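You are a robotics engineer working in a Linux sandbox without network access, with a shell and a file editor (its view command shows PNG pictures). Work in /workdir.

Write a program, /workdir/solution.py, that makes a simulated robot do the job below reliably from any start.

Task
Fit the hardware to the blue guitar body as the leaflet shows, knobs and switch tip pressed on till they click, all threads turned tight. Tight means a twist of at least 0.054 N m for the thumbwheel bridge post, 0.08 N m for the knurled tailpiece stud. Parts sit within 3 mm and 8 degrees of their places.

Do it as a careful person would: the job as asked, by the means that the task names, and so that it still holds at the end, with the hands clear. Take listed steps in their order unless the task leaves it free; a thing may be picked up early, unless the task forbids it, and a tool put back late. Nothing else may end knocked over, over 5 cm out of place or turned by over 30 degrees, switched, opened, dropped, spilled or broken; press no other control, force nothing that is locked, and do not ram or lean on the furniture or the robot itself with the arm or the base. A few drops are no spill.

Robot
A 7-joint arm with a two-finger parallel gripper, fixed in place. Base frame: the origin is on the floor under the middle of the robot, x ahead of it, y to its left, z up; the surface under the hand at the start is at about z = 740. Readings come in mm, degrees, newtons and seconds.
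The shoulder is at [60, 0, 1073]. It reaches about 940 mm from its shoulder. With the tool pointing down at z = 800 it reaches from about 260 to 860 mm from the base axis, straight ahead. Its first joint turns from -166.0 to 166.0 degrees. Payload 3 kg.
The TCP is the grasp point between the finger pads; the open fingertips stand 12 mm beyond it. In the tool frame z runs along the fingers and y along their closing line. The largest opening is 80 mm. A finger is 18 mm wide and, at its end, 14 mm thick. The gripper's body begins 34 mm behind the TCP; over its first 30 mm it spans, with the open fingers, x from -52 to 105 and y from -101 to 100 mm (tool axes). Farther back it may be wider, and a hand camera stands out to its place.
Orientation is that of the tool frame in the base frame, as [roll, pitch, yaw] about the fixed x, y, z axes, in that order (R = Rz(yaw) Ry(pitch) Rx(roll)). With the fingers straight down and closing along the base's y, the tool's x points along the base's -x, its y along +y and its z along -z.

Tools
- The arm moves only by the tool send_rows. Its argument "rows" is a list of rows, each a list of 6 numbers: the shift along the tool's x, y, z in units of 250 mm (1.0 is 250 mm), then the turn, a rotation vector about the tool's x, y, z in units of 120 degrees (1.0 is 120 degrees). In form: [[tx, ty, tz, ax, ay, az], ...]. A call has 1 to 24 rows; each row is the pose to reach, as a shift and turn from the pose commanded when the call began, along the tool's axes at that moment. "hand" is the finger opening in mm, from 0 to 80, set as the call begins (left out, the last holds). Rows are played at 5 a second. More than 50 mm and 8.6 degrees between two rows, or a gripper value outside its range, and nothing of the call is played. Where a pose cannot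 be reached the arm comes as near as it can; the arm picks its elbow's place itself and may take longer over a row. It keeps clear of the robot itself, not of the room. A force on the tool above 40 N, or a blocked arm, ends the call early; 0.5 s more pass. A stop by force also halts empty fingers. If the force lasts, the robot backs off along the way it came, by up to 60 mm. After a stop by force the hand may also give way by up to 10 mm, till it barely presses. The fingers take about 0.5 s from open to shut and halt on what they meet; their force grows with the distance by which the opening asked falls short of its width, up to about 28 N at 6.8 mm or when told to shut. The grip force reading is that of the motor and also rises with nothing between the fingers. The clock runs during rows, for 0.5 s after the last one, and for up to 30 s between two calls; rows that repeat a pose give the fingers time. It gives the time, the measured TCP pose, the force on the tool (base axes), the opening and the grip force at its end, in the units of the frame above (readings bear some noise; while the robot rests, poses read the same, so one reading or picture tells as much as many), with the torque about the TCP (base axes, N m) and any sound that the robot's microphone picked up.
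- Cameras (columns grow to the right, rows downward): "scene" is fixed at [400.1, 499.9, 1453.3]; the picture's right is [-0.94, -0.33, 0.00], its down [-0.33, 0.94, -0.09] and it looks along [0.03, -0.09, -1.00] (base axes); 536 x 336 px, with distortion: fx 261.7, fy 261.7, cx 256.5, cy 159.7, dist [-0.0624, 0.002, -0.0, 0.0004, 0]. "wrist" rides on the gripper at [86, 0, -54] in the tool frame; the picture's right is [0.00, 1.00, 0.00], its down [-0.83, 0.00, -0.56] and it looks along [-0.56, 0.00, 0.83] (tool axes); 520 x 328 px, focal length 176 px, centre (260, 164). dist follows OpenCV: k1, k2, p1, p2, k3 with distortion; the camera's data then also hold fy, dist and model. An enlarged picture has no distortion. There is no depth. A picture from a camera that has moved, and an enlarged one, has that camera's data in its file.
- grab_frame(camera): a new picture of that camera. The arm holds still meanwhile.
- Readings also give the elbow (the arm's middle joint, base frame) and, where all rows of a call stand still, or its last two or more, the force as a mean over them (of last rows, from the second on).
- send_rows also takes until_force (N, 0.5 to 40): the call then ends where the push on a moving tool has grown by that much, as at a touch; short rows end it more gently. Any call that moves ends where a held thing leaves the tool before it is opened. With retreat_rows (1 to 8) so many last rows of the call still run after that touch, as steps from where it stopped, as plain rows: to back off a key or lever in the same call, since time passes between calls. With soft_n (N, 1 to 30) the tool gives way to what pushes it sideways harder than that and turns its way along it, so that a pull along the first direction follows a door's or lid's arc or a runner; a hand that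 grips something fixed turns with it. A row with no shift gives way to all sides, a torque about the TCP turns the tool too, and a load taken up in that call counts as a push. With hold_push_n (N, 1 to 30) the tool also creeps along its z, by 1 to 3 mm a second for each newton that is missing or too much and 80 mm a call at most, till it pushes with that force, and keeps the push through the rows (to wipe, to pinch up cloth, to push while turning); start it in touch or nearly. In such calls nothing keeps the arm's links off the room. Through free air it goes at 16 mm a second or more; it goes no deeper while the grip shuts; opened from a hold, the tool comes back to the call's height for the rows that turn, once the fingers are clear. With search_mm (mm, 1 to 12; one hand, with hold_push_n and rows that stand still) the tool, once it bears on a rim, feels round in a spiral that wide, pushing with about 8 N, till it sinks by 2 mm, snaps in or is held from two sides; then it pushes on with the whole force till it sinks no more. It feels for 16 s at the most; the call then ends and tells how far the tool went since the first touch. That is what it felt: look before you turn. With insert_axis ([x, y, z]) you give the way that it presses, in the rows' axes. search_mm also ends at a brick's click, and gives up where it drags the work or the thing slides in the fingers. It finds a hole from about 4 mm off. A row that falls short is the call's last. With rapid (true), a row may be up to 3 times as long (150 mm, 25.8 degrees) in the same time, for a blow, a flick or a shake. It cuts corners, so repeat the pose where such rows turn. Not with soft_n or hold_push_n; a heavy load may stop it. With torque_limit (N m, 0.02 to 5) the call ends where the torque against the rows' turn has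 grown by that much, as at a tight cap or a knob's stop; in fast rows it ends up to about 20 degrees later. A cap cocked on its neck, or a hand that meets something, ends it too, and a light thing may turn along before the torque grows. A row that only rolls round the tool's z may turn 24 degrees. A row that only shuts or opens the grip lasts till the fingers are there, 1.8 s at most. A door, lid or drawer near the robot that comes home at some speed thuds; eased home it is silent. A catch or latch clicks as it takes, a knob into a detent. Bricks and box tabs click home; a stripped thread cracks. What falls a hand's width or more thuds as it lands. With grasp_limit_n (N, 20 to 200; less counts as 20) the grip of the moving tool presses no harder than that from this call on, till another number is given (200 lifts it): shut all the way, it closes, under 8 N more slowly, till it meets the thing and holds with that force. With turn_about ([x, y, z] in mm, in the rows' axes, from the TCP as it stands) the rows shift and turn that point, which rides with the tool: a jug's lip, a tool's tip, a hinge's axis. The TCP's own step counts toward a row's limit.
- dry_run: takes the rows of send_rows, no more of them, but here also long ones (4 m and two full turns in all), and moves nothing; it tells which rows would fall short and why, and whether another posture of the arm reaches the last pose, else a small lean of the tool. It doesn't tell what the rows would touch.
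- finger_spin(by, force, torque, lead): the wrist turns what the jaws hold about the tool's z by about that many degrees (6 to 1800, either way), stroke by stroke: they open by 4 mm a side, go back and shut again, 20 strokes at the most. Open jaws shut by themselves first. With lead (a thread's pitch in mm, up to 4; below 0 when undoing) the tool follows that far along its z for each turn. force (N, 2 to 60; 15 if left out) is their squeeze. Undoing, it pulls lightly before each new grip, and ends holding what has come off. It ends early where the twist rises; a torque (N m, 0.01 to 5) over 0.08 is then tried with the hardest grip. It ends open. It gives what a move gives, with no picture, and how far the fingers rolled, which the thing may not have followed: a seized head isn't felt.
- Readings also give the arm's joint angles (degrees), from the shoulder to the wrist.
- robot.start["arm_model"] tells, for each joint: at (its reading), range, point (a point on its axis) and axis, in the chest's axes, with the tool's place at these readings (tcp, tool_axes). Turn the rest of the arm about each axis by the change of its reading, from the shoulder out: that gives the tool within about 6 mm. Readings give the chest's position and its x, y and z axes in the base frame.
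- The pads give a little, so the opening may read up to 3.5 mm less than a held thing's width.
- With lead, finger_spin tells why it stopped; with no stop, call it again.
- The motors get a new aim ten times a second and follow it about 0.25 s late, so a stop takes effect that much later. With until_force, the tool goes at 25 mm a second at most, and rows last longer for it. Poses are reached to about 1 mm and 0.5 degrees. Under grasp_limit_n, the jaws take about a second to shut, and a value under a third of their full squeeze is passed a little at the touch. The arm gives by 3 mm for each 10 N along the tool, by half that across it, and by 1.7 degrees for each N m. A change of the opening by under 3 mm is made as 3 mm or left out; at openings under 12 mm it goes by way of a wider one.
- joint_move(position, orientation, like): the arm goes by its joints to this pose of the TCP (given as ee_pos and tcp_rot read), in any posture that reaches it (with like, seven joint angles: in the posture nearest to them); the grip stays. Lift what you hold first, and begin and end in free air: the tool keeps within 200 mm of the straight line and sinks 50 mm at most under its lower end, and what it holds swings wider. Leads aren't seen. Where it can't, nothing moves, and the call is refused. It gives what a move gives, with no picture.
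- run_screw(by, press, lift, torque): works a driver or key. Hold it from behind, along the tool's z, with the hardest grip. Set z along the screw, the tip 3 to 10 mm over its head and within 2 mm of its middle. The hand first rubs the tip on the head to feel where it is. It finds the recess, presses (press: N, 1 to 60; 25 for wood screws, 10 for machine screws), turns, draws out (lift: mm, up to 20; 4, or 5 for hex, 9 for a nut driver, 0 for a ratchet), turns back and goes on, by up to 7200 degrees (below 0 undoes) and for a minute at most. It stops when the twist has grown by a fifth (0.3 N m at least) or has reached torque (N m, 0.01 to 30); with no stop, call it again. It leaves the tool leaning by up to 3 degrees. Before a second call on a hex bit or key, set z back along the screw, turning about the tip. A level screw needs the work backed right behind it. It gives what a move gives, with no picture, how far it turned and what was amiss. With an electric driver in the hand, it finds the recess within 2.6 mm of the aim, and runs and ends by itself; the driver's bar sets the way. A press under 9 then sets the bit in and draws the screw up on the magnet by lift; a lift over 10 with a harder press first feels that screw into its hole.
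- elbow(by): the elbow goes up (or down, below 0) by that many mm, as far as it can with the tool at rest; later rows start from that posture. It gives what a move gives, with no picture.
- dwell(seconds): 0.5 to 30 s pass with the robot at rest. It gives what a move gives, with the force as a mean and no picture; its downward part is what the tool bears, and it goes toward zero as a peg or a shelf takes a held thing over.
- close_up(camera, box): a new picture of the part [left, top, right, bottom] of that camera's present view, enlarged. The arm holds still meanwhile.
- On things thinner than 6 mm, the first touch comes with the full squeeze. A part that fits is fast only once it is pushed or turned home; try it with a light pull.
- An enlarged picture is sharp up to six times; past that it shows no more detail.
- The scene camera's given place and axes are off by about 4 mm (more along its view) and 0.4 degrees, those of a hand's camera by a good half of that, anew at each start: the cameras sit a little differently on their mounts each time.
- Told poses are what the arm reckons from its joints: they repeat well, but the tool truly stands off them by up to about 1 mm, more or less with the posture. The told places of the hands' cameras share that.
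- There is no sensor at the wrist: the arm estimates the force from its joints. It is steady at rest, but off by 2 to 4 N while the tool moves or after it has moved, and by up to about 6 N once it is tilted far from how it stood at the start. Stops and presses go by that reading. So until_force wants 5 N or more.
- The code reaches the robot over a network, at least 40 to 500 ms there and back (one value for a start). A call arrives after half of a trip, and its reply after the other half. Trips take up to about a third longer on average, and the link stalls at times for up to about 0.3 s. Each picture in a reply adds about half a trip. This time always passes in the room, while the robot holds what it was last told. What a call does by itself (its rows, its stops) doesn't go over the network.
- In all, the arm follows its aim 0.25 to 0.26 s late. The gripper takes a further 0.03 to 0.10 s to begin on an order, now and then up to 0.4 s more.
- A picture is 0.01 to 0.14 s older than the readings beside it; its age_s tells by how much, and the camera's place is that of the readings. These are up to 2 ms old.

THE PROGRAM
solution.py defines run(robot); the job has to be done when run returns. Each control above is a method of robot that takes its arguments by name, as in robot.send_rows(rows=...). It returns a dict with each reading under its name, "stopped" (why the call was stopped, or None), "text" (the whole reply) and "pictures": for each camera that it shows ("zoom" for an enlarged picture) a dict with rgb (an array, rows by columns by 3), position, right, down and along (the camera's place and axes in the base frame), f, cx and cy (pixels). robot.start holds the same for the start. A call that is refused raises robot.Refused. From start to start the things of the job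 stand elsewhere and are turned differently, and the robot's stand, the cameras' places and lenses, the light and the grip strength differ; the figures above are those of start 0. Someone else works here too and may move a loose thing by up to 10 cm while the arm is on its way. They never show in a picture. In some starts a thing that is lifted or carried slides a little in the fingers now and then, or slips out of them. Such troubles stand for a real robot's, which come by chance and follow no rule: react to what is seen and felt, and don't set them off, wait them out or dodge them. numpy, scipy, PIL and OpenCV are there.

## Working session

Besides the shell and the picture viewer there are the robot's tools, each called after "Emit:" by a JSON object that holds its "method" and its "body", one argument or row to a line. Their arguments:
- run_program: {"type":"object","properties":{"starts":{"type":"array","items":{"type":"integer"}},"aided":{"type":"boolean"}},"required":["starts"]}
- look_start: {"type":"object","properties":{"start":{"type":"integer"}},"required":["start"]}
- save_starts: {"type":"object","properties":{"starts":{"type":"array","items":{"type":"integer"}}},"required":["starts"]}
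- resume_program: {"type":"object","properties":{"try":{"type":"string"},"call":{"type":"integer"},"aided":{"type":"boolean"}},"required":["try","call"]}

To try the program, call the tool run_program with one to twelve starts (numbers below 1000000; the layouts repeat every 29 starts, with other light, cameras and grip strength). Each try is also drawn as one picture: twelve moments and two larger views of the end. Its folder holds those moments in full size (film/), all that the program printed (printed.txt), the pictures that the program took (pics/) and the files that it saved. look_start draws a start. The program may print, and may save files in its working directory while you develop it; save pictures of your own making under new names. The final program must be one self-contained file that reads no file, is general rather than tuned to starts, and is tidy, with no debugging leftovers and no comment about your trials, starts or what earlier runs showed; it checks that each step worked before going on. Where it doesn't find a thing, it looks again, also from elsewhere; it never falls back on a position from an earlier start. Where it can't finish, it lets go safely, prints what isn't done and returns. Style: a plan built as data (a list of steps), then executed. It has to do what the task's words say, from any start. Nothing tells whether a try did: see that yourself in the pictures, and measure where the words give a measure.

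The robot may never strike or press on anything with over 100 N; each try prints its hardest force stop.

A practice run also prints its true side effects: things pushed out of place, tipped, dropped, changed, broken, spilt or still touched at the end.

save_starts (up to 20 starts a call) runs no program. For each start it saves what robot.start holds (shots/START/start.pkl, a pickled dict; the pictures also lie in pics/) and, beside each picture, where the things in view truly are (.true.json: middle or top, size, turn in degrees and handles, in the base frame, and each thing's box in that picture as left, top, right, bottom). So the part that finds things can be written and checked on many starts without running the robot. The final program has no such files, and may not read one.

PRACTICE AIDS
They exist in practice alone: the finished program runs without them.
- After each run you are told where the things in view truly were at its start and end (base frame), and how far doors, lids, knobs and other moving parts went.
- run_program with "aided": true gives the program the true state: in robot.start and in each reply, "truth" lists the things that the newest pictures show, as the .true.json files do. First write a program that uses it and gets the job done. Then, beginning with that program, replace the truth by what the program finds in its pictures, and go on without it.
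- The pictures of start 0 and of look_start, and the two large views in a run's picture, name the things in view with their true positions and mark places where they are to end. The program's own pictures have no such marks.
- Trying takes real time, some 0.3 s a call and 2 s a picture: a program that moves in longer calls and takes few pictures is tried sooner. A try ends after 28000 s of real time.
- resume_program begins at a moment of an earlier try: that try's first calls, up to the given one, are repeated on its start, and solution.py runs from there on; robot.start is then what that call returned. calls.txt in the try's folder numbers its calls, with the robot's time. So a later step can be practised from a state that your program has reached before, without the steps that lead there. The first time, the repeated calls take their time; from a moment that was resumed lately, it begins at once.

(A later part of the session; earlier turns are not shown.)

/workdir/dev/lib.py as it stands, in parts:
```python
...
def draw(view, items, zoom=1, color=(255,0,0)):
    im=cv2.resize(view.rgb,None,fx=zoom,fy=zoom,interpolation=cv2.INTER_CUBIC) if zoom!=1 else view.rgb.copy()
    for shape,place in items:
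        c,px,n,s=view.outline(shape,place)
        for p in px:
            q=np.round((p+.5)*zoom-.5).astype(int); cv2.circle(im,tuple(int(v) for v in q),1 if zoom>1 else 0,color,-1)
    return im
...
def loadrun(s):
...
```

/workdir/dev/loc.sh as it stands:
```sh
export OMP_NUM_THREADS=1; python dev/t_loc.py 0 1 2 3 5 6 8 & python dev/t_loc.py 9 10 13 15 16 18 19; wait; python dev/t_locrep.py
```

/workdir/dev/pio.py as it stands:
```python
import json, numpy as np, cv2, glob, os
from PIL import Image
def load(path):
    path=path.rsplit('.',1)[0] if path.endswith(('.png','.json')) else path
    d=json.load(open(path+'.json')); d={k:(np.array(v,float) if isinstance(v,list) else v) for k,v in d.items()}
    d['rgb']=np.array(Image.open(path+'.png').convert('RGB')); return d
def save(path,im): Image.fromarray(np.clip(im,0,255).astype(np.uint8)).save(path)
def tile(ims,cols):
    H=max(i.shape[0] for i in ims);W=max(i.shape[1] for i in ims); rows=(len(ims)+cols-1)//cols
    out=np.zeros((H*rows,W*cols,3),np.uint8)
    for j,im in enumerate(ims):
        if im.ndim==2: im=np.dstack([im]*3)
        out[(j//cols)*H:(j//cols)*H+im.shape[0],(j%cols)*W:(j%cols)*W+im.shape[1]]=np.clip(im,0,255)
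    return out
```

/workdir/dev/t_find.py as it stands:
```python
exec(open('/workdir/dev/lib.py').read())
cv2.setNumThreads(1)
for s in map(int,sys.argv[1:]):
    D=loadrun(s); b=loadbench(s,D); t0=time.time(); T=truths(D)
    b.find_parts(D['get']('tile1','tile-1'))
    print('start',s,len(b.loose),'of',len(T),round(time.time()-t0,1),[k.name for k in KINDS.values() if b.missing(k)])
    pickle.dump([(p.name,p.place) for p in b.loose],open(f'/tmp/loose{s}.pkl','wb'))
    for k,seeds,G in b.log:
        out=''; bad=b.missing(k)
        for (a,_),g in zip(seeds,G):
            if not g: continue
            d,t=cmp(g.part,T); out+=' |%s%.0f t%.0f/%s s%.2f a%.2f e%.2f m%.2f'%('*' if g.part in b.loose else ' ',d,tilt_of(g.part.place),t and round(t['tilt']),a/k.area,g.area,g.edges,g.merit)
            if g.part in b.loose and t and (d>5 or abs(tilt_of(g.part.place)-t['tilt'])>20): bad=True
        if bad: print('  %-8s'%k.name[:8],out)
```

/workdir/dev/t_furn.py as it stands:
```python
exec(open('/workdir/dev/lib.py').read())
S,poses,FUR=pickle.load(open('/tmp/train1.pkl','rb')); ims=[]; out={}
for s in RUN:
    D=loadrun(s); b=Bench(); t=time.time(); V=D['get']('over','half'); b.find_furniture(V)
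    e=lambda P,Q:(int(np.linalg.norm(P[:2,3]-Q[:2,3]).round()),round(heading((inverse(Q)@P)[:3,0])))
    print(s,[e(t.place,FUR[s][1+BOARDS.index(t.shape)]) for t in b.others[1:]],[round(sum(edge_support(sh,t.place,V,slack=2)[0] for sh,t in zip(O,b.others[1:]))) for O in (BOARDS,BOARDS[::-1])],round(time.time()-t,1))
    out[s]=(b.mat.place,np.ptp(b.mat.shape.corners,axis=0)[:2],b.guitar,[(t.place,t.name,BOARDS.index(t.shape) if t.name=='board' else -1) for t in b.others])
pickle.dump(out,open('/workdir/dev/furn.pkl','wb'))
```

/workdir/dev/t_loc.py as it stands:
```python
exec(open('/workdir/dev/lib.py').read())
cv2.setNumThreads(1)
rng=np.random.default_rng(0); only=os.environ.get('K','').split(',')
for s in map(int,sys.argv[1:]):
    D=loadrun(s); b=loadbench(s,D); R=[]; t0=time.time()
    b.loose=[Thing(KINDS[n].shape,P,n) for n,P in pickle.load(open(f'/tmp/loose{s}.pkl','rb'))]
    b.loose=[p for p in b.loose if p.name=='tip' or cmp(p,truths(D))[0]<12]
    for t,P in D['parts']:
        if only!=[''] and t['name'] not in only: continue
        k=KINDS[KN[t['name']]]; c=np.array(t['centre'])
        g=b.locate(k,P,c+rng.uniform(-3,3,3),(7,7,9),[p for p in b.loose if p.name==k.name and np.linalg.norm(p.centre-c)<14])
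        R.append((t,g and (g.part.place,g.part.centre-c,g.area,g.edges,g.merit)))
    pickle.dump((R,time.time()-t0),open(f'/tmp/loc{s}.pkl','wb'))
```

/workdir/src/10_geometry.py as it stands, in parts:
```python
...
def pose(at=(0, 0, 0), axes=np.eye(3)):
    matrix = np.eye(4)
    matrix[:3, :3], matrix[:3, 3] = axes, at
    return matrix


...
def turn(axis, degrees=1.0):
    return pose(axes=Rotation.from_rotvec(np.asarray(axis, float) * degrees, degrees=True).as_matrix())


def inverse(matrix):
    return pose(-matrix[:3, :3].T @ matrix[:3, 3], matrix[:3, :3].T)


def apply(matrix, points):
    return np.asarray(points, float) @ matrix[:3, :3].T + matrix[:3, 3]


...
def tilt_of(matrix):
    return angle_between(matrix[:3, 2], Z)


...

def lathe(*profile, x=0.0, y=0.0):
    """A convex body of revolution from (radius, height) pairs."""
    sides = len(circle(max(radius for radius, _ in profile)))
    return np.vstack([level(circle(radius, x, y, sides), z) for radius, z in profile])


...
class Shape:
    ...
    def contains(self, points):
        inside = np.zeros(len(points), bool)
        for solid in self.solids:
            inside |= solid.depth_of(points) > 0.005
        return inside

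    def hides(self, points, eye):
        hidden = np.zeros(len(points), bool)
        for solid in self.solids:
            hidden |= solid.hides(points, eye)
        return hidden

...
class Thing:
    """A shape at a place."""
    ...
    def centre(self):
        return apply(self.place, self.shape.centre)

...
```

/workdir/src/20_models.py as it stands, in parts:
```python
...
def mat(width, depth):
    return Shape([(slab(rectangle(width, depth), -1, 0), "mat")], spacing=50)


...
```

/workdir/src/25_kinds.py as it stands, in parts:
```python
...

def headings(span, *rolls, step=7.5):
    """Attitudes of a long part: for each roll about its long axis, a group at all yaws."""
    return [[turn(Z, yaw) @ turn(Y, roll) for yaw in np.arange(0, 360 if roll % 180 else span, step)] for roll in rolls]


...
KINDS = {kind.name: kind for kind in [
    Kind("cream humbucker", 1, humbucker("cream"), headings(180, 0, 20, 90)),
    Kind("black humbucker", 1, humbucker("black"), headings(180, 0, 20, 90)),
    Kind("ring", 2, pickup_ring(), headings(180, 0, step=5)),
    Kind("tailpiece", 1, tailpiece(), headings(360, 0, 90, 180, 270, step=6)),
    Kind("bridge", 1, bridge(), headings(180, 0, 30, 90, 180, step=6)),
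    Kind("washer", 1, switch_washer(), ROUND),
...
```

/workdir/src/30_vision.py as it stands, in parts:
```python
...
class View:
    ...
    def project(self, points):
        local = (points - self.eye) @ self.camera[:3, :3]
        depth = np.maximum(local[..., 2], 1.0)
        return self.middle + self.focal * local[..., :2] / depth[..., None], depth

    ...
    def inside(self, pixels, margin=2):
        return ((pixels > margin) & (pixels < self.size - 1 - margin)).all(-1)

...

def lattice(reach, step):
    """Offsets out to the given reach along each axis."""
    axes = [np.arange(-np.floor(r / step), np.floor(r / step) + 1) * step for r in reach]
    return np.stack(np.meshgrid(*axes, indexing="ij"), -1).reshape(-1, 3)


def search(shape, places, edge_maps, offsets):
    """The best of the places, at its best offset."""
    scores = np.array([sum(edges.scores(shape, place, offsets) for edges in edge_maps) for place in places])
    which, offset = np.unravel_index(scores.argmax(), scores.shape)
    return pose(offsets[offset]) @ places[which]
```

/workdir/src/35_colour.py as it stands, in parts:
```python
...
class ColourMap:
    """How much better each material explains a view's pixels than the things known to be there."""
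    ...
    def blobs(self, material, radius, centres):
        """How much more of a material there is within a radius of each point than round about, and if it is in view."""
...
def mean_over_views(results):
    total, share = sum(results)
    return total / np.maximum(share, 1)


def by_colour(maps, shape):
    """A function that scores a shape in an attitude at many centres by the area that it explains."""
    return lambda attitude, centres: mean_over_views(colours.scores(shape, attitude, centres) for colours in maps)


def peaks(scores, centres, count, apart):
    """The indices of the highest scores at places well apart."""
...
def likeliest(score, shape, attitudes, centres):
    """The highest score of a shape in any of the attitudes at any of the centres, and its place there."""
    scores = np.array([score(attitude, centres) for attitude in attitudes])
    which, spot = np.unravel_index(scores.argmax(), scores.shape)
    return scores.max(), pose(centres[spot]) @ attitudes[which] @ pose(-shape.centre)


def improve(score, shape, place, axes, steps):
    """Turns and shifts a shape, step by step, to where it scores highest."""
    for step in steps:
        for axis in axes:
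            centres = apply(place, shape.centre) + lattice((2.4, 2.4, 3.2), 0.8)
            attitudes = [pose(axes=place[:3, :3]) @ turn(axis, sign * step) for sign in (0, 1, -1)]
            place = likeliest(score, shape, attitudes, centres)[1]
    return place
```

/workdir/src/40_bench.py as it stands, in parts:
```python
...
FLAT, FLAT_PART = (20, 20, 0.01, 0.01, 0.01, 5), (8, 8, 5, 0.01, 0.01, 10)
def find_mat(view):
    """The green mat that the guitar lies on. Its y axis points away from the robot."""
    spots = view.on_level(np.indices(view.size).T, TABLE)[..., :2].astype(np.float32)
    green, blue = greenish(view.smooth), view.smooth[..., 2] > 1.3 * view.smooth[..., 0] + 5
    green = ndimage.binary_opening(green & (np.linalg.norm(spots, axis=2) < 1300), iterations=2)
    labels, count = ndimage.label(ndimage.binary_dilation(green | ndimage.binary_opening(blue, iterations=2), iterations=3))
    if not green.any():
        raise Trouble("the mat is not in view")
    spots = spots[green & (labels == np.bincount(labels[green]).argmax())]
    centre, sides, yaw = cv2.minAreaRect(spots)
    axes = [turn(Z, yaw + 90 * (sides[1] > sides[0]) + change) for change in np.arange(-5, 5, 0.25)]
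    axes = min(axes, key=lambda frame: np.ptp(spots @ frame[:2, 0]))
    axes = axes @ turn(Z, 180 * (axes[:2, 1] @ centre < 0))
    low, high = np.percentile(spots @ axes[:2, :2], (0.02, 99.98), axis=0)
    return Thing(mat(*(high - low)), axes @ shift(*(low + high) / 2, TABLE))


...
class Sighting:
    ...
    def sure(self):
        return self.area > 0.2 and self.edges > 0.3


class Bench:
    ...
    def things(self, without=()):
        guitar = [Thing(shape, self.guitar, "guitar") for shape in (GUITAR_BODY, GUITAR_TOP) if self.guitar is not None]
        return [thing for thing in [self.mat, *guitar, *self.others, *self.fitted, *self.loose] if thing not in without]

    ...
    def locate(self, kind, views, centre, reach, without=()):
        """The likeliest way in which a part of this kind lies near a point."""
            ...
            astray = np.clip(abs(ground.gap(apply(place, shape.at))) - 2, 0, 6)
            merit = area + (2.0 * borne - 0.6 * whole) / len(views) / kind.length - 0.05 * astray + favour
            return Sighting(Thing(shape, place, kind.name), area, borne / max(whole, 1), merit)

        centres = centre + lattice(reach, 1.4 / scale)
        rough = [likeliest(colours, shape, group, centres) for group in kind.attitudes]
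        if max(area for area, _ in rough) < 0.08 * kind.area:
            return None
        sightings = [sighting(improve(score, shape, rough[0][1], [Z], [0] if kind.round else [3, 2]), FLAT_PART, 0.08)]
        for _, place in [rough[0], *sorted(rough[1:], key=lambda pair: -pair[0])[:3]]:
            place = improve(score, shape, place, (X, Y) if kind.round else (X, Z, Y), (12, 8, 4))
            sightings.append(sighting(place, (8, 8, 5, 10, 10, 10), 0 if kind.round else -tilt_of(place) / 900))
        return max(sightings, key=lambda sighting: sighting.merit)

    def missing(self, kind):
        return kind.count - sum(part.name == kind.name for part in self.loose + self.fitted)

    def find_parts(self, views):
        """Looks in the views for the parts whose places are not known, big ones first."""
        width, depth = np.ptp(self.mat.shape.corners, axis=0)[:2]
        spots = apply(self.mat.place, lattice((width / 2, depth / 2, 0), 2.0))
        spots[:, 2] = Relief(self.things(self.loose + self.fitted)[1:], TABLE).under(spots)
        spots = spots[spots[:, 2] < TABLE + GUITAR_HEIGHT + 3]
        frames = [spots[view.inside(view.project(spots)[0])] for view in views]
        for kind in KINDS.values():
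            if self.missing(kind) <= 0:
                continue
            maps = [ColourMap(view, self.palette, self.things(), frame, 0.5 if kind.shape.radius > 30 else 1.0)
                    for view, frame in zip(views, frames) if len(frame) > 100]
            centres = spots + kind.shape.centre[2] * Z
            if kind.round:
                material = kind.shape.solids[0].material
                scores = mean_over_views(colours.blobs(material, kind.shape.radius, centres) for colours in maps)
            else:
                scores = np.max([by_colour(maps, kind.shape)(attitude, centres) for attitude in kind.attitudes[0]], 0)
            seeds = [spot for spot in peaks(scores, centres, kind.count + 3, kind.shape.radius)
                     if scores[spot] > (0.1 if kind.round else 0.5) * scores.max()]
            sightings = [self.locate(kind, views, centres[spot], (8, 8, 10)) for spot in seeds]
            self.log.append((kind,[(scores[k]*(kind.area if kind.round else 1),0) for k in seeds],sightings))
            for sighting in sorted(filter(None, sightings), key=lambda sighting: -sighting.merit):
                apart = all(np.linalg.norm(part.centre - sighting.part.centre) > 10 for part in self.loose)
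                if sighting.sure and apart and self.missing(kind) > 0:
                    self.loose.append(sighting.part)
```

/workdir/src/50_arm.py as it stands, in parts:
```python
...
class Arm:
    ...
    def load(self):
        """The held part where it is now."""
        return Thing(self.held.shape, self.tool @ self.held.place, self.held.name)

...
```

```bash
cd /workdir; cat > dev/find.sh <<'EOF'
export OMP_NUM_THREADS=1; python dev/t_find.py 0 1 2 3 5 6 8 > /tmp/a.txt & python dev/t_find.py 9 10 13 15 16 18 19 > /tmp/b.txt; wait; cat /tmp/a.txt /tmp/b.txt
EOF
sh dev/find.sh
```

```text
start 0 15 of 15 49.2 ['gold knob']
  washer    |*720 t140/0 s0.18 a0.21 e0.37 m0.29 | 645 t133/0 s0.15 a0.17 e0.28 m0.13 | 708 t148/0 s0.14 a0.07 e0.36 m0.16
  gold kno  |*2 t0/0 s0.06 a0.68 e0.71 m1.55 | 2 t0/0 s0.06 a0.17 e0.70 m0.39 | 2 t0/0 s0.05 a0.18 e0.70 m0.40
start 1 15 of 15 47.5 ['washer']
  washer    | 699 t147/0 s0.23 a0.14 e0.43 m0.30 | 672 t146/0 s0.21 a0.14 e0.30 m0.13 | 647 t135/0 s0.18 a0.20 e0.37 m0.29 | 558 t121/0 s0.17 a0.06 e0.30 m-0.03
start 2 15 of 15 44.2 ['washer']
  washer    | 708 t133/0 s0.20 a0.06 e0.29 m-0.03 | 676 t137/0 s0.19 a0.12 e0.35 m0.21 | 616 t139/0 s0.18 a0.01 e0.28 m-0.02 | 670 t147/0 s0.16 a0.12 e0.30 m0.12
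  black kn  | 1 t84/85 s0.20 a0.16 e0.61 m0.56 |*1 t27/29 s0.19 a0.54 e0.77 m1.45 |*614 t66/85 s0.07 a0.59 e0.47 m0.46 | 109 t0/85 s0.07 a0.12 e0.19 m-0.07 | 93 t126/85 s0.07 a0.14 e0.25 m0.06
start 3 14 of 15 44.6 ['tailpiece', 'washer']
  tailpiec  | 15 t11/18 s0.68 a0.67 e0.28 m0.63
  washer    | 607 t152/0 s0.13 a0.08 e0.39 m0.20 | 712 t142/0 s0.12 a0.03 e0.36 m0.14
start 5 16 of 16 45.1 []
  post      |*0 t0/0 s0.27 a0.93 e0.79 m1.88 |*5 t51/120 s0.22 a0.58 e0.42 m0.83 | 455 t24/120 s0.09 a0.06 e0.26 m-0.31 | 506 t27/120 s0.08 a1.08 e0.14 m0.54 | 196 t92/120 s0.06 a0.28 e0.19 m-0.24
start 6 15 of 15 44.4 ['washer']
  washer    | 714 t133/0 s0.19 a0.17 e0.34 m0.24 | 571 t139/0 s0.18 a0.17 e0.44 m0.05 | 635 t130/0 s0.18 a0.04 e0.60 m0.02 | 708 t141/0 s0.18 a0.14 e0.37 m0.20
  black kn  |*2 t21/24 s0.17 a0.54 e0.68 m1.20 | 738 t0/0 s0.05 a0.08 e0.17 m-0.08 |*351 t112/0 s0.05 a0.25 e0.32 m-0.04 | 810 t97/0 s0.05 a0.11 e0.27 m-0.01 | 720 t0/0 s0.05 a0.08 e0.14 m-0.15
  post      |*3 t178/0 s0.36 a0.89 e0.87 m1.67 |*1 t0/0 s0.28 a0.94 e0.74 m1.91 | 128 t171/0 s0.25 a0.97 e0.52 m1.34 | 3 t173/0 s0.12 a0.93 e0.77 m1.46 | 608 t153/0 s0.11 a0.45 e0.17 m-0.09
start 8 16 of 15 45.6 []
start 9 14 of 15 45.3 ['washer', 'black knob']
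  washer    | 723 t149/0 s0.21 a0.14 e0.40 m0.24 | 676 t112/0 s0.21 a0.08 e0.28 m0.06 | 739 t120/0 s0.20 a0.10 e0.28 m-0.22 | 717 t146/0 s0.18 a0.13 e0.40 m0.28
  black kn  |*1 t85/85 s0.20 a0.31 e0.55 m0.62 | 62 t93/85 s0.09 a0.14 e0.27 m-0.18 | 83 t0/85 s0.07 a0.17 e0.20 m0.14 | 108 t89/85 s0.07 a0.29 e0.23 m0.08
start 10 12 of 15 50.1 ['tailpiece', 'washer', 'black knob']
  tailpiec  | 13 t14/13 s0.67 a0.65 e0.29 m0.60
  bridge    | 2 t11/30 s0.46 a0.51 e0.45 m0.60 | 416 t91/30 s0.40 a0.86 e0.31 m0.50 |*403 t152/30 s0.39 a0.90 e0.66 m0.68
  washer    | 721 t136/0 s0.17 a0.17 e0.33 m0.20 | 663 t148/0 s0.16 a0.10 e0.47 m0.08 | 618 t134/0 s0.15 a0.05 e0.40 m0.02 | 712 t141/0 s0.14 a0.07 e0.37 m0.11
  black kn  | 118 t91/0 s0.10 a0.09 e0.30 m-0.21 | 108 t89/0 s0.07 a0.11 e0.45 m0.04 | 66 t84/0 s0.07 a0.08 e0.49 m-0.00 | 174 t91/0 s0.07 a0.18 e0.36 m0.10 | 194 t88/0 s0.07 a0.21 e0.27 m0.11
start 13 15 of 15 48.5 ['washer']
  washer    | 688 t139/0 s0.19 a0.11 e0.39 m0.25 | 689 t112/0 s0.18 a0.04 e0.25 m-0.05 | 583 t149/0 s0.18 a0.10 e0.38 m0.15 | 632 t148/0 s0.17 a0.10 e0.40 m0.26
  black kn  |*1 t35/37 s0.20 a0.53 e0.64 m1.09 | 754 t85/0 s0.09 a0.12 e0.62 m0.34 |*673 t86/0 s0.09 a0.27 e0.33 m0.28 | 740 t82/0 s0.08 a0.31 e0.40 m0.27
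  post      |*2 t0/0 s0.29 a0.90 e0.72 m1.83 |*191 t0/0 s0.24 a0.98 e0.37 m1.18 | 1 t119/120 s0.20 a0.54 e0.48 m0.92 | 127 t154/120 s0.14 a1.04 e0.16 m0.57 | 582 t0/0 s0.11 a0.36 e0.21 m-0.03
start 15 15 of 16 45.5 ['washer']
  washer    | 673 t144/0 s0.20 a0.15 e0.38 m0.25 | 711 t135/0 s0.19 a0.08 e0.46 m0.09 | 715 t120/0 s0.18 a0.16 e0.35 m0.23
  black kn  | 2 t0/0 s0.08 a0.51 e0.69 m1.24 |*2 t0/0 s0.06 a0.52 e0.69 m1.24 | 626 t78/0 s0.04 a0.42 e0.50 m0.33 |*628 t72/0 s0.04 a0.56 e0.55 m0.37
  stud      | 112 t9/0 s0.25 a0.73 e0.52 m0.89 | 2 t0/0 s0.21 a0.69 e0.69 m1.24 | 107 t30/180 s0.20 a0.67 e0.56 m1.13 |*165 t25/0 s0.19 a0.70 e0.66 m1.25 |*1 t179/180 s0.17 a0.55 e0.74 m1.87
  post      |*2 t0/0 s0.32 a0.93 e0.83 m1.94 |*45 t174/0 s0.24 a0.98 e0.44 m1.22 | 45 t175/0 s0.14 a0.98 e0.43 m1.19 | 531 t21/0 s0.11 a0.33 e0.31 m0.05 | 2 t0/0 s0.11 a0.88 e0.77 m1.63
start 16 15 of 16 44.8 ['washer']
  washer    | 713 t51/0 s0.14 a0.13 e0.31 m0.08 | 666 t48/0 s0.14 a0.04 e0.32 m0.07 | 583 t159/0 s0.14 a0.07 e0.45 m0.17 | 568 t134/0 s0.12 a0.07 e0.34 m0.12
start 18 14 of 15 43.4 ['washer', 'black knob']
  washer    | 670 t122/0 s0.19 a0.19 e0.36 m-0.05 | 606 t146/0 s0.18 a0.12 e0.35 m0.20 | 578 t152/0 s0.17 a0.11 e0.37 m0.22
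  black kn  | 0 t29/31 s0.19 a0.42 e0.74 m1.05 |*0 t29/31 s0.12 a0.43 e0.74 m1.05 | 199 t98/0 s0.06 a0.12 e0.30 m0.12 | 88 t100/31 s0.05 a0.09 e0.30 m-0.12
  post      | 0 t0/0 s0.28 a1.00 e0.78 m2.06 |*68 t2/0 s0.26 a0.97 e0.52 m1.35 | 2 t79/90 s0.17 a0.43 e0.46 m0.77 |*0 t0/0 s0.09 a1.01 e0.78 m2.06 | 93 t66/90 s0.07 a0.27 e0.25 m0.15
start 19 14 of 15 45.7 ['washer', 'black knob']
  washer    | 704 t138/0 s0.16 a0.18 e0.37 m0.25 | 625 t155/0 s0.16 a-0.00 e0.42 m-0.02 | 678 t127/0 s0.15 a0.15 e0.31 m0.16 | 712 t143/0 s0.14 a0.09 e0.37 m0.03
  black kn  |*141 t88/0 s0.09 a0.27 e0.36 m0.35 | 85 t88/0 s0.08 a0.13 e0.56 m0.29 | 157 t111/0 s0.07 a0.27 e0.30 m-0.03
  post      |*67 t175/49 s0.26 a1.01 e0.45 m1.26 |*124 t176/120 s0.25 a0.99 e0.44 m1.26 | 1 t121/120 s0.23 a0.59 e0.43 m0.84 | 1 t49/49 s0.18 a0.45 e0.35 m0.56 | 182 t20/120 s0.17 a0.42 e0.23 m0.11
```

```bash
cd /workdir; python - <<'EOF'
p='src/40_bench.py'; s=open(p).read()
s=s.replace("return Thing(mat(*(high - low)), axes","return Thing(mat(*(high - low - 12)), axes")
s=s.replace("return self.area > 0.2 and self.edges > 0.3","return self.area > 0.12 and self.edges > 0.3 and self.merit > 0.5")
old=s[s.index('        for kind in KINDS.values():\n            if self.missing'):]
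new='''        for kind, upright_only in itertools.product(KINDS.values(), (True, False)):
            if self.missing(kind) <= 0:
                continue
            shape, centres = kind.shape, spots + kind.shape.centre[2] * Z
            maps = [ColourMap(view, self.palette, self.things(), frame, 0.5 if shape.radius > 30 else 1.0)
                    for view, frame in zip(views, frames) if len(frame) > 100]
            if kind.round and not upright_only:
                scores = mean_over_views(colours.blobs(shape.solids[0].material, shape.radius, centres) for colours in maps)
            else:
                attitudes = kind.attitudes[0 if upright_only else -1]
                scores = np.max([by_colour(maps, shape)(attitude, centres) for attitude in attitudes], 0)
            reach = max(8, 0.35 * shape.radius)
            seeds = [spot for spot in peaks(scores, centres, self.missing(kind) + (1 if upright_only else 4), 2 * reach)
                     if scores[spot] > (0.5 if upright_only else 0.25) * scores.max()]
            sightings = [self.locate(kind, views, centres[spot], (reach, reach, 10)) for spot in seeds]
            self.log.append((kind,[(scores[k]*(kind.area if kind.round and not upright_only else 1),0) for k in seeds],sightings))
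            for sighting in sorted(filter(None, sightings), key=lambda sighting: -sighting.merit):
                apart = all(np.linalg.norm(part.centre - sighting.part.centre) > 10 for part in self.loose)
                if sighting.sure and apart and self.missing(kind) > 0 and (sighting.merit > 0.9 or not upright_only):
                    self.loose.append(sighting.part)
'''
open(p,'w').write(s.replace(old,new))
EOF
python dev/t_furn.py >/dev/null; sh dev/find.sh
```

```text
start 0 15 of 15 50.3 ['post']
  post      |*1 t0/0 s0.83 a0.91 e0.66 m1.72 | 256 t19/49 s0.51 a0.98 e0.17 m0.50 | 289 t161/49 s0.49 a1.06 e0.13 m0.50
  post      | 1 t48/49 s0.13 a0.31 e0.38 m0.48 | 254 t18/49 s0.10 a0.96 e0.18 m0.58 | 569 t155/49 s0.06 a0.94 e0.15 m0.39
start 1 16 of 15 33.1 []
start 2 15 of 15 36.7 ['post']
  stud      | 40 t17/0 s0.76 a0.89 e0.49 m1.06 |*132 t23/180 s0.65 a0.73 e0.58 m1.08 |*1 t0/0 s0.59 a0.71 e0.70 m1.22
  post      |*2 t0/0 s0.91 a0.96 e0.74 m1.82 | 233 t159/0 s0.62 a1.08 e0.16 m0.57 | 510 t156/0 s0.54 a1.08 e0.15 m0.55
  post      | 514 t157/0 s0.09 a1.06 e0.18 m0.58 | 218 t161/0 s0.08 a1.08 e0.16 m0.52 | 1 t0/0 s0.06 a0.23 e0.74 m0.70
start 3 15 of 15 47.0 ['tailpiece']
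  tailpiec  | 21 t0/18 s0.72 a0.75 e0.25 m0.62 | 16 t0/18 s0.53 a0.77 e0.27 m0.73
  tailpiec  | 21 t0/18 s0.63 a0.75 e0.25 m0.62 | 16 t0/18 s0.49 a0.77 e0.27 m0.73
start 5 16 of 16 32.2 []
  post      |*5 t51/120 s0.22 a0.58 e0.42 m0.83 | 506 t27/120 s0.08 a1.08 e0.14 m0.54
start 6 16 of 15 35.0 []
  post      |*1 t0/0 s0.93 a0.94 e0.74 m1.91 |*3 t172/0 s0.84 a0.93 e0.77 m1.47 | 724 t134/0 s0.61 a1.23 e0.15 m0.76
start 8 16 of 15 45.8 []
  bridge    | 21 t10/11 s0.78 a0.71 e0.35 m0.67 |*10 t10/11 s0.63 a0.72 e0.42 m0.87 | 14 t81/11 s0.26 a0.60 e0.34 m0.58
start 9 15 of 15 39.6 ['post']
  stud      |*159 t19/0 s0.65 a0.72 e0.50 m0.90 |*2 t0/0 s0.63 a0.74 e0.69 m1.65 | 141 t0/0 s0.61 a0.72 e0.44 m0.87
  post      |*1 t0/0 s0.98 a0.96 e0.83 m2.12 | 296 t0/0 s0.73 a0.86 e0.12 m0.43 | 294 t17/0 s0.50 a0.79 e0.17 m0.35
  post      | 294 t0/0 s0.13 a0.85 e0.11 m0.41 | 286 t25/0 s0.09 a0.68 e0.20 m0.29 | 558 t21/0 s0.07 a0.11 e0.45 m0.05 | 277 t13/0 s0.07 a0.58 e0.16 m0.16 | 2 t0/0 s0.06 a0.26 e0.74 m0.69
start 10 16 of 15 41.6 []
  tailpiec  |*3 t164/13 s0.69 a0.71 e0.53 m0.94 | 13 t14/13 s0.59 a0.68 e0.29 m0.63
start 13 16 of 15 36.9 []
start 15 15 of 16 36.6 ['post']
  stud      |*2 t0/0 s0.62 a0.69 e0.69 m1.24 | 112 t9/0 s0.62 a0.73 e0.52 m0.91 |*165 t25/0 s0.56 a0.70 e0.66 m1.24
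  post      |*2 t0/0 s0.90 a0.93 e0.83 m1.94 | 537 t19/0 s0.46 a0.88 e0.25 m0.50
  post      | 537 t19/0 s0.07 a0.88 e0.25 m0.50 | 461 t89/0 s0.06 a0.08 e0.50 m0.15 | 2 t0/0 s0.06 a0.12 e0.74 m0.68 | 540 t42/0 s0.05 a0.86 e0.27 m0.52
start 16 16 of 16 36.0 []
start 18 16 of 15 33.3 []
start 19 16 of 15 38.9 []
```

```bash
cd /workdir; python - <<'EOF'
p='src/40_bench.py'; s=open(p).read()
old=s[s.index('        for kind, upright_only in itertools.product'):]
new='''        for batch, upright_only in itertools.product(BATCHES, (True, False)):
            kinds, sightings = [kind for kind in batch if self.missing(kind) > 0], []
            maps = [ColourMap(view, self.palette, self.things(), frame, 1.0 if batch[0].round else 0.5)
                    for view, frame in zip(views, frames) if kinds and len(frame) > 100]
            for kind in kinds:
                shape, centres = kind.shape, spots + kind.shape.centre[2] * Z
                if kind.round and not upright_only:
                    scores = mean_over_views(colours.blobs(shape.solids[0].material, shape.radius, centres) for colours in maps)
                else:
                    attitudes = kind.attitudes[0 if upright_only else -1]
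                    scores = np.max([by_colour(maps, shape)(attitude, centres) for attitude in attitudes], 0)
                reach = max(8, 0.35 * shape.radius)
                seeds = [spot for spot in peaks(scores, centres, self.missing(kind) + (1 if upright_only else 4), 2 * reach)
                         if scores[spot] > (0.5 if upright_only else 0.25) * scores.max()]
                G=[self.locate(kind, views, centres[spot], (reach, reach, 10)) for spot in seeds]; sightings += G
                self.log.append((kind,[(scores[k]*(kind.area if kind.round and not upright_only else 1),0) for k in seeds],G))
            for sighting in sorted(filter(None, sightings), key=lambda sighting: -sighting.merit):
                part = sighting.part
                if (sighting.sure and (sighting.merit > 0.9 or not upright_only) and self.missing(KINDS[part.name]) > 0
                        and not any(part.overlaps(other) for other in self.loose + self.fitted)):
                    self.loose.append(part)
'''
s=s.replace(old,new)
s=s.replace("self.merit > 0.5","self.merit > 0.4")
s=s.replace('''            place = improve(score, shape, place, (X, Y) if kind.round else (X, Z, Y), (12, 8, 4))''','''            place = improve(score, shape, place, (X, Y) if kind.round else (X, Z, Y), (13, 8, 4))''')
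open(p,'w').write(s)
p='src/35_colour.py'; s=open(p).read()
s=s.replace('''    for step in steps:
        for axis in axes:
            centres = apply(place, shape.centre) + lattice((2.4, 2.4, 3.2), 0.8)
            attitudes = [pose(axes=place[:3, :3]) @ turn(axis, sign * step) for sign in (0, 1, -1)]
            place = likeliest(score, shape, attitudes, centres)[1]
''','''    offsets = lattice((0.4 * shape.radius, 0.4 * shape.radius, 6), 1.2)
    for step, axis in itertools.product(steps, axes):
        attitudes = [pose(axes=place[:3, :3]) @ turn(axis, sign * step) for sign in (0, 1, -1)]
        place = likeliest(score, shape, attitudes, apply(place, shape.centre) + offsets)[1]
        offsets = lattice((2.4, 2.4, 3.2), 0.8)
''')
open(p,'w').write(s)
p='src/10_geometry.py'; s=open(p).read()
s=s.replace('''    def hides(self, points, eye):
        if not (np.linalg''','''    def overlaps(self, other):
        """Whether the two could not both be where they are."""
        small, big = sorted((self, other), key=lambda thing: thing.shape.radius)
        points = apply(inverse(big.place) @ small.place, small.shape.at)
        return np.linalg.norm(small.centre - big.centre) < 8 or big.shape.contains(points).mean() > 0.2

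    def hides(self, points, eye):
        if not (np.linalg''')
open(p,'w').write(s)
p='src/25_kinds.py'; s=open(p).read()
s=s.replace('''def headings(span, *rolls, step=7.5):
    """Attitudes of a long part: for each roll about its long axis, a group at all yaws."""
    return [[turn(Z, yaw) @ turn(Y, roll) for yaw in np.arange(0, 360 if roll % 180 else span, step)] for roll in rolls]
''','''def headings(*rolls, first=0):
    """Attitudes of a long part: for each roll about its long axis, a group at all yaws."""
    return [[turn(Z, first + yaw) @ turn(Y, roll) for yaw in range(0, 360 if roll % 180 else 180, 6)] for roll in rolls]
''')
s=s.replace('headings(180, 0, 20, 90)','headings(0, 20, 90)').replace('headings(180, 0, step=5)','headings(0)').replace('headings(360, 0, 90, 180, 270, step=6)','headings(0, 180) + headings(0, 180, 270, 90, first=180)').replace('headings(180, 0, 30, 90, 180, step=6)','headings(0, 30, 180, 90)')
s+='''BATCHES = [list(group) for _, group in itertools.groupby(KINDS.values(), lambda kind: (kind.round, kind.area > 400))]
'''
open(p,'w').write(s)
EOF
python - <<'EOF'
exec(open('/workdir/dev/lib.py').read())
print([[(k.name,k.area) for k in b] for b in BATCHES])
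EOF
sh dev/find.sh;  sh dev/loc.sh
```

```text
Traceback (most recent call last):
  File "<stdin>", line 1, in <module>
  File "<string>", line 5, in <module>
  File "/workdir/src/25_kinds.py", line 55, in <module>
    BATCHES = [list(group) for _, group in itertools.groupby(KINDS.values(), lambda kind: (kind.round, kind.area > 400))]
                                           ~~~~~~~~~~~~~~~~~^^^^^^^^^^^^^^^^^^^^^^^^^^^^^^^^^^^^^^^^^^^^^^^^^^^^^^^^^^^^
  File "/workdir/src/25_kinds.py", line 55, in <lambda>
    BATCHES = [list(group) for _, group in itertools.groupby(KINDS.values(), lambda kind: (kind.round, kind.area > 400))]
                                                                                                       ^^^^^^^^^
  File "/workdir/src/25_kinds.py", line 33, in area
    spots = lattice((55, 55, 0), 1.0)
            ^^^^^^^
NameError: name 'lattice' is not defined
Traceback (most recent call last):
  File "/workdir/dev/t_find.py", line 1, in <module>
    exec(open('/workdir/dev/lib.py').read())
    ~~~~^^^^^^^^^^^^^^^^^^^^^^^^^^^^^^^^^^^^
  File "<string>", line 5, in <module>
  File "/workdir/src/25_kinds.py", line 55, in <module>
    BATCHES = [list(group) for _, group in itertools.groupby(KINDS.values(), lambda kind: (kind.round, kind.area > 400))]
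                                           ~~~~~~~~~~~~~~~~~^^^^^^^^^^^^^^^^^^^^^^^^^^^^^^^^^^^^^^^^^^^^^^^^^^^^^^^^^^^^
  File "/workdir/src/25_kinds.py", line 55, in <lambda>
    BATCHES = [list(group) for _, group in itertools.groupby(KINDS.values(), lambda kind: (kind.round, kind.area > 400))]
                                                                                                       ^^^^^^^^^
  File "/workdir/src/25_kinds.py", line 33, in area
    spots = lattice((55, 55, 0), 1.0)
            ^^^^^^^
NameError: name 'lattice' is not defined
Traceback (most recent call last):
  File "/workdir/dev/t_find.py", line 1, in <module>
    exec(open('/workdir/dev/lib.py').read())
    ~~~~^^^^^^^^^^^^^^^^^^^^^^^^^^^^^^^^^^^^
  File "<string>", line 5, in <module>
  File "/workdir/src/25_kinds.py", line 55, in <module>
    BATCHES = [list(group) for _, group in itertools.groupby(KINDS.values(), lambda kind: (kind.round, kind.area > 400))]
                                           ~~~~~~~~~~~~~~~~~^^^^^^^^^^^^^^^^^^^^^^^^^^^^^^^^^^^^^^^^^^^^^^^^^^^^^^^^^^^^
  File "/workdir/src/25_kinds.py", line 55, in <lambda>
    BATCHES = [list(group) for _, group in itertools.groupby(KINDS.values(), lambda kind: (kind.round, kind.area > 400))]
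                                                                                                       ^^^^^^^^^
  File "/workdir/src/25_kinds.py", line 33, in area
    spots = lattice((55, 55, 0), 1.0)
            ^^^^^^^
NameError: name 'lattice' is not defined
Traceback (most recent call last):
  File "/workdir/dev/t_loc.py", line 1, in <module>
    exec(open('/workdir/dev/lib.py').read())
    ~~~~^^^^^^^^^^^^^^^^^^^^^^^^^^^^^^^^^^^^
  File "<string>", line 5, in <module>
  File "/workdir/src/25_kinds.py", line 55, in <module>
    BATCHES = [list(group) for _, group in itertools.groupby(KINDS.values(), lambda kind: (kind.round, kind.area > 400))]
                                           ~~~~~~~~~~~~~~~~~^^^^^^^^^^^^^^^^^^^^^^^^^^^^^^^^^^^^^^^^^^^^^^^^^^^^^^^^^^^^
  File "/workdir/src/25_kinds.py", line 55, in <lambda>
    BATCHES = [list(group) for _, group in itertools.groupby(KINDS.values(), lambda kind: (kind.round, kind.area > 400))]
                                                                                                       ^^^^^^^^^
  File "/workdir/src/25_kinds.py", line 33, in area
    spots = lattice((55, 55, 0), 1.0)
            ^^^^^^^
NameError: name 'lattice' is not defined
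Traceback (most recent call last):
  File "/workdir/dev/t_loc.py", line 1, in <module>
    exec(open('/workdir/dev/lib.py').read())
    ~~~~^^^^^^^^^^^^^^^^^^^^^^^^^^^^^^^^^^^^
  File "<string>", line 5, in <module>
  File "/workdir/src/25_kinds.py", line 55, in <module>
    BATCHES = [list(group) for _, group in itertools.groupby(KINDS.values(), lambda kind: (kind.round, kind.area > 400))]
                                           ~~~~~~~~~~~~~~~~~^^^^^^^^^^^^^^^^^^^^^^^^^^^^^^^^^^^^^^^^^^^^^^^^^^^^^^^^^^^^
  File "/workdir/src/25_kinds.py", line 55, in <lambda>
    BATCHES = [list(group) for _, group in itertools.groupby(KINDS.values(), lambda kind: (kind.round, kind.area > 400))]
                                                                                                       ^^^^^^^^^
  File "/workdir/src/25_kinds.py", line 33, in area
    spots = lattice((55, 55, 0), 1.0)
            ^^^^^^^
NameError: name 'lattice' is not defined
Traceback (most recent call last):
  File "/workdir/dev/t_locrep.py", line 1, in <module>
    exec(open('/workdir/dev/lib.py').read())
    ~~~~^^^^^^^^^^^^^^^^^^^^^^^^^^^^^^^^^^^^
  File "<string>", line 5, in <module>
  File "/workdir/src/25_kinds.py", line 55, in <module>
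    BATCHES = [list(group) for _, group in itertools.groupby(KINDS.values(), lambda kind: (kind.round, kind.area > 400))]
                                           ~~~~~~~~~~~~~~~~~^^^^^^^^^^^^^^^^^^^^^^^^^^^^^^^^^^^^^^^^^^^^^^^^^^^^^^^^^^^^
  File "/workdir/src/25_kinds.py", line 55, in <lambda>
    BATCHES = [list(group) for _, group in itertools.groupby(KINDS.values(), lambda kind: (kind.round, kind.area > 400))]
                                                                                                       ^^^^^^^^^
  File "/workdir/src/25_kinds.py", line 33, in area
    spots = lattice((55, 55, 0), 1.0)
            ^^^^^^^
NameError: name 'lattice' is not defined
```

```bash
cd /workdir; python - <<'EOF'
p='src/30_vision.py'; s=open(p).read()
old=s[s.index('def lattice'):s.index('def search')]
open(p,'w').write(s.replace(old,''))
p='src/10_geometry.py'; s=open(p).read()
open(p,'w').write(s.replace('def lathe(',old+'def lathe('))
EOF
python - <<'EOF' && sh dev/find.sh 2>&1 | tail -50
exec(open('/workdir/dev/lib.py').read())
print([[(k.name,k.area) for k in b] for b in BATCHES])
EOF
```

```text
[[('cream humbucker', 3162.0), ('black humbucker', 3162.0), ('ring', 1863.0), ('tailpiece', 1734.0), ('bridge', 1368.0)], [('washer', 894.0), ('gold knob', 581.0), ('black knob', 581.0)], [('stud', 234.0), ('post', 234.0), ('tip', 112.0)]]
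start 0 16 of 15 36.7 []
start 1 16 of 15 33.5 []
start 2 16 of 15 40.3 []
  stud      | 40 t18/0 s0.76 a0.89 e0.48 m1.00 | 132 t23/180 s0.65 a0.73 e0.58 m1.09 |*8 t178/0 s0.59 a0.67 e0.54 m1.24
start 3 16 of 15 46.7 []
start 5 16 of 16 38.8 []
start 6 16 of 15 48.2 []
  post      |*1 t0/0 s0.93 a0.94 e0.74 m1.90 |*3 t174/0 s0.84 a0.93 e0.77 m1.46 | 719 t140/0 s0.61 a1.24 e0.16 m0.73
start 8 16 of 15 50.2 []
start 9 16 of 15 36.4 []
start 10 16 of 15 46.5 []
  bridge    | 2 t29/30 s0.54 a0.50 e0.55 m0.82 | 405 t152/30 s0.38 a0.91 e0.67 m0.68 |*398 t152/30 s0.38 a0.83 e0.64 m0.89 | 406 t90/30 s0.38 a0.88 e0.33 m0.55 | 4 t0/30 s0.34 a0.46 e0.46 m0.72
start 13 16 of 15 40.4 []
start 15 16 of 16 36.8 []
start 16 16 of 16 40.8 []
start 18 16 of 15 37.1 []
start 19 16 of 15 39.0 []
```

```bash
cd /workdir; sh dev/loc.sh 2>&1 | tail -30
```

```text
0 wash tilt 0 got 0 [2.  0.1 0.1] a0.68 e0.79 m1.66
3 tail tilt 18 got 21 [0.5 1.2 2.8] a0.62 e0.30 m0.61
3 bridge tilt 18 got 23 [-0.8  0.2  0.1] a0.65 e0.60 m1.13
13 tail tilt 0 got 5 [-1.4  0.4 -1.8] a0.72 e0.48 m0.94
15 stud tilt 180 got 1 [ -0.4   0.5 -10.5] a0.73 e0.57 m1.00
18 tail tilt 8 got 22 [-0.7  0.4 -1.6] a0.76 e0.47 m0.91
hbC     14 sd [0.5 0.5 0.3 0.5] mean z,tilt [ 0.2 -0.1] min aem [0.81 0.48 1.23]
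hbB     14 sd [0.5 0.6 0.4 0.9] mean z,tilt [0.5 0.4] min aem [0.75 0.51 1.16]
ring    28 sd [0.5 0.6 0.4 0.3] mean z,tilt [-0.3  0. ] min aem [0.75 0.6  1.2 ]
kG      28 sd [0.3 0.5 0.2 0.1] mean z,tilt [ 0.2 -0. ] min aem [0.55 0.53 1.24]
post    28 sd [0.3 0.4 0.4 0.2] mean z,tilt [0.  0.1] min aem [0.39 0.54 0.92]
stud    27 sd [0.4 0.3 0.3 0.2] mean z,tilt [-0.2  0. ] min aem [0.44 0.56 1.34]
kB      28 sd [0.3 0.4 0.2 0.2] mean z,tilt [0.2 0.1] min aem [0.22 0.58 0.95]
tail    11 sd [0.3 0.3 0.4 1.2] mean z,tilt [-0.5  0.9] min aem [0.66 0.44 0.95]
bridge  13 sd [0.4 0.4 0.4 0.6] mean z,tilt [-0.3  0. ] min aem [0.54 0.45 0.93]
wash    13 sd [0.4 0.4 0.2 0.7] mean z,tilt [-0.1  0.2] min aem [0.32 0.67 1.18]
tip     3 sd [0.4 0.7 0.2 0.2] mean z,tilt [0.1 0.2] min aem [0.94 0.8  1.95]
time 196 bad 6
```

```bash
cd /workdir; python - <<'EOF'
p='src/40_bench.py'; s=open(p).read()
old=s[s.index('        sightings = [sighting(improve(score, shape, rough[0][1]'):s.index('        return max(sightings, key=lambda sighting: sighting.merit)\n')]
new='''        rough = [improve(score, shape, place, [Z], [0] if kind.round else [3, 2]) for _, place in rough]
        sightings = [sighting(place, FLAT_PART, 0.08) for _, place in rough if tilt_of(place) < 1]
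        for _, place in [rough[0], *sorted(rough[1:], key=lambda pair: -pair[0])[:3]]:
            place = improve(score, shape, place, (X, Y) if kind.round else (X, Z, Y), (13, 8, 4), 0 if kind.round else 15)[1]
            sightings.append(sighting(place, (8, 8, 5, 10, 10, 10), 0 if kind.round else -tilt_of(place) / 900))
'''
open(p,'w').write(s.replace(old,new))
p='src/35_colour.py'; s=open(p).read()
old=s[s.index('def improve'):]
new='''def improve(score, shape, place, axes, steps, reach=0):
    """Turns and shifts a shape, step by step, to where it scores highest. The first shift may reach farther."""
    for step, axis in itertools.product(steps, axes):
        attitudes = [pose(axes=place[:3, :3]) @ turn(axis, angle) for angle in sorted({0, step, -step})]
        offsets = lattice((2.4 + reach, 2.4 + reach, 4), 1.2 if reach else 0.8)
        (best, place), reach = likeliest(score, shape, attitudes, apply(place, shape.centre) + offsets), 0
    return best, place
'''
open(p,'w').write(s.replace(old,new))
EOF
sh dev/loc.sh 2>&1 | tail -30; cat > /tmp/x.py <<'EOF'
exec(open('/workdir/dev/lib.py').read())
D=loadrun(10); L=[(KINDS[n].shape,P) for n,P in pickle.load(open('/tmp/loose10.pkl','rb')) if n=='bridge']
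ims=[draw(v,L) for v in D['get']('tile1','tile-1') if v.inside(v.project(L[0][1][:3,3])[0])]
for s in (3,18):
    D=loadrun(s); R,_=pickle.load(open(f'/tmp/loc{s}.pkl','rb'))
    for (t,g),(u,V) in zip(R,D['parts']):
        if t['name']=='tail': ims+=[draw(v,[(KINDS['tailpiece'].shape,g[0])]) for v in V]
save('/tmp/o.png',tile(ims,3))
EOF
python /tmp/x.py
```

```text
0 wash tilt 0 got 0 [2.1 0.1 0.1] a0.68 e0.79 m1.66
3 tail tilt 18 got 165 [ 0.1 -1.9 -6.3] a0.74 e0.43 m0.62
3 bridge tilt 18 got 23 [-0.9  0.4  0.3] a0.65 e0.60 m1.13
hbC     14 sd [0.5 0.5 0.3 0.5] mean z,tilt [ 0.2 -0.1] min aem [0.82 0.48 1.22]
hbB     14 sd [0.5 0.6 0.3 0.7] mean z,tilt [0.5 0.2] min aem [0.75 0.51 1.19]
ring    28 sd [0.5 0.6 0.4 0.3] mean z,tilt [-0.3  0. ] min aem [0.75 0.6  1.2 ]
kG      28 sd [0.3 0.4 0.2 0.1] mean z,tilt [ 0.2 -0. ] min aem [0.55 0.53 1.24]
post    28 sd [0.3 0.4 0.4 0.2] mean z,tilt [0.1 0.1] min aem [0.39 0.54 0.92]
stud    28 sd [0.4 0.3 0.3 0.4] mean z,tilt [-0.2  0.1] min aem [0.43 0.56 1.33]
kB      28 sd [0.3 0.4 0.2 0.2] mean z,tilt [0.2 0.1] min aem [0.22 0.58 0.95]
tail    13 sd [0.4 0.2 0.3 0.4] mean z,tilt [-0.4 -0.1] min aem [0.66 0.48 1.1 ]
bridge  13 sd [0.4 0.3 0.4 1.1] mean z,tilt [-0.3  0.4] min aem [0.54 0.44 0.93]
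wash    13 sd [0.4 0.4 0.2 0.7] mean z,tilt [-0.1  0.2] min aem [0.32 0.67 1.18]
tip     3 sd [0.4 0.7 0.2 0.2] mean z,tilt [0.1 0.2] min aem [0.92 0.8  1.96]
time 205 bad 3
```

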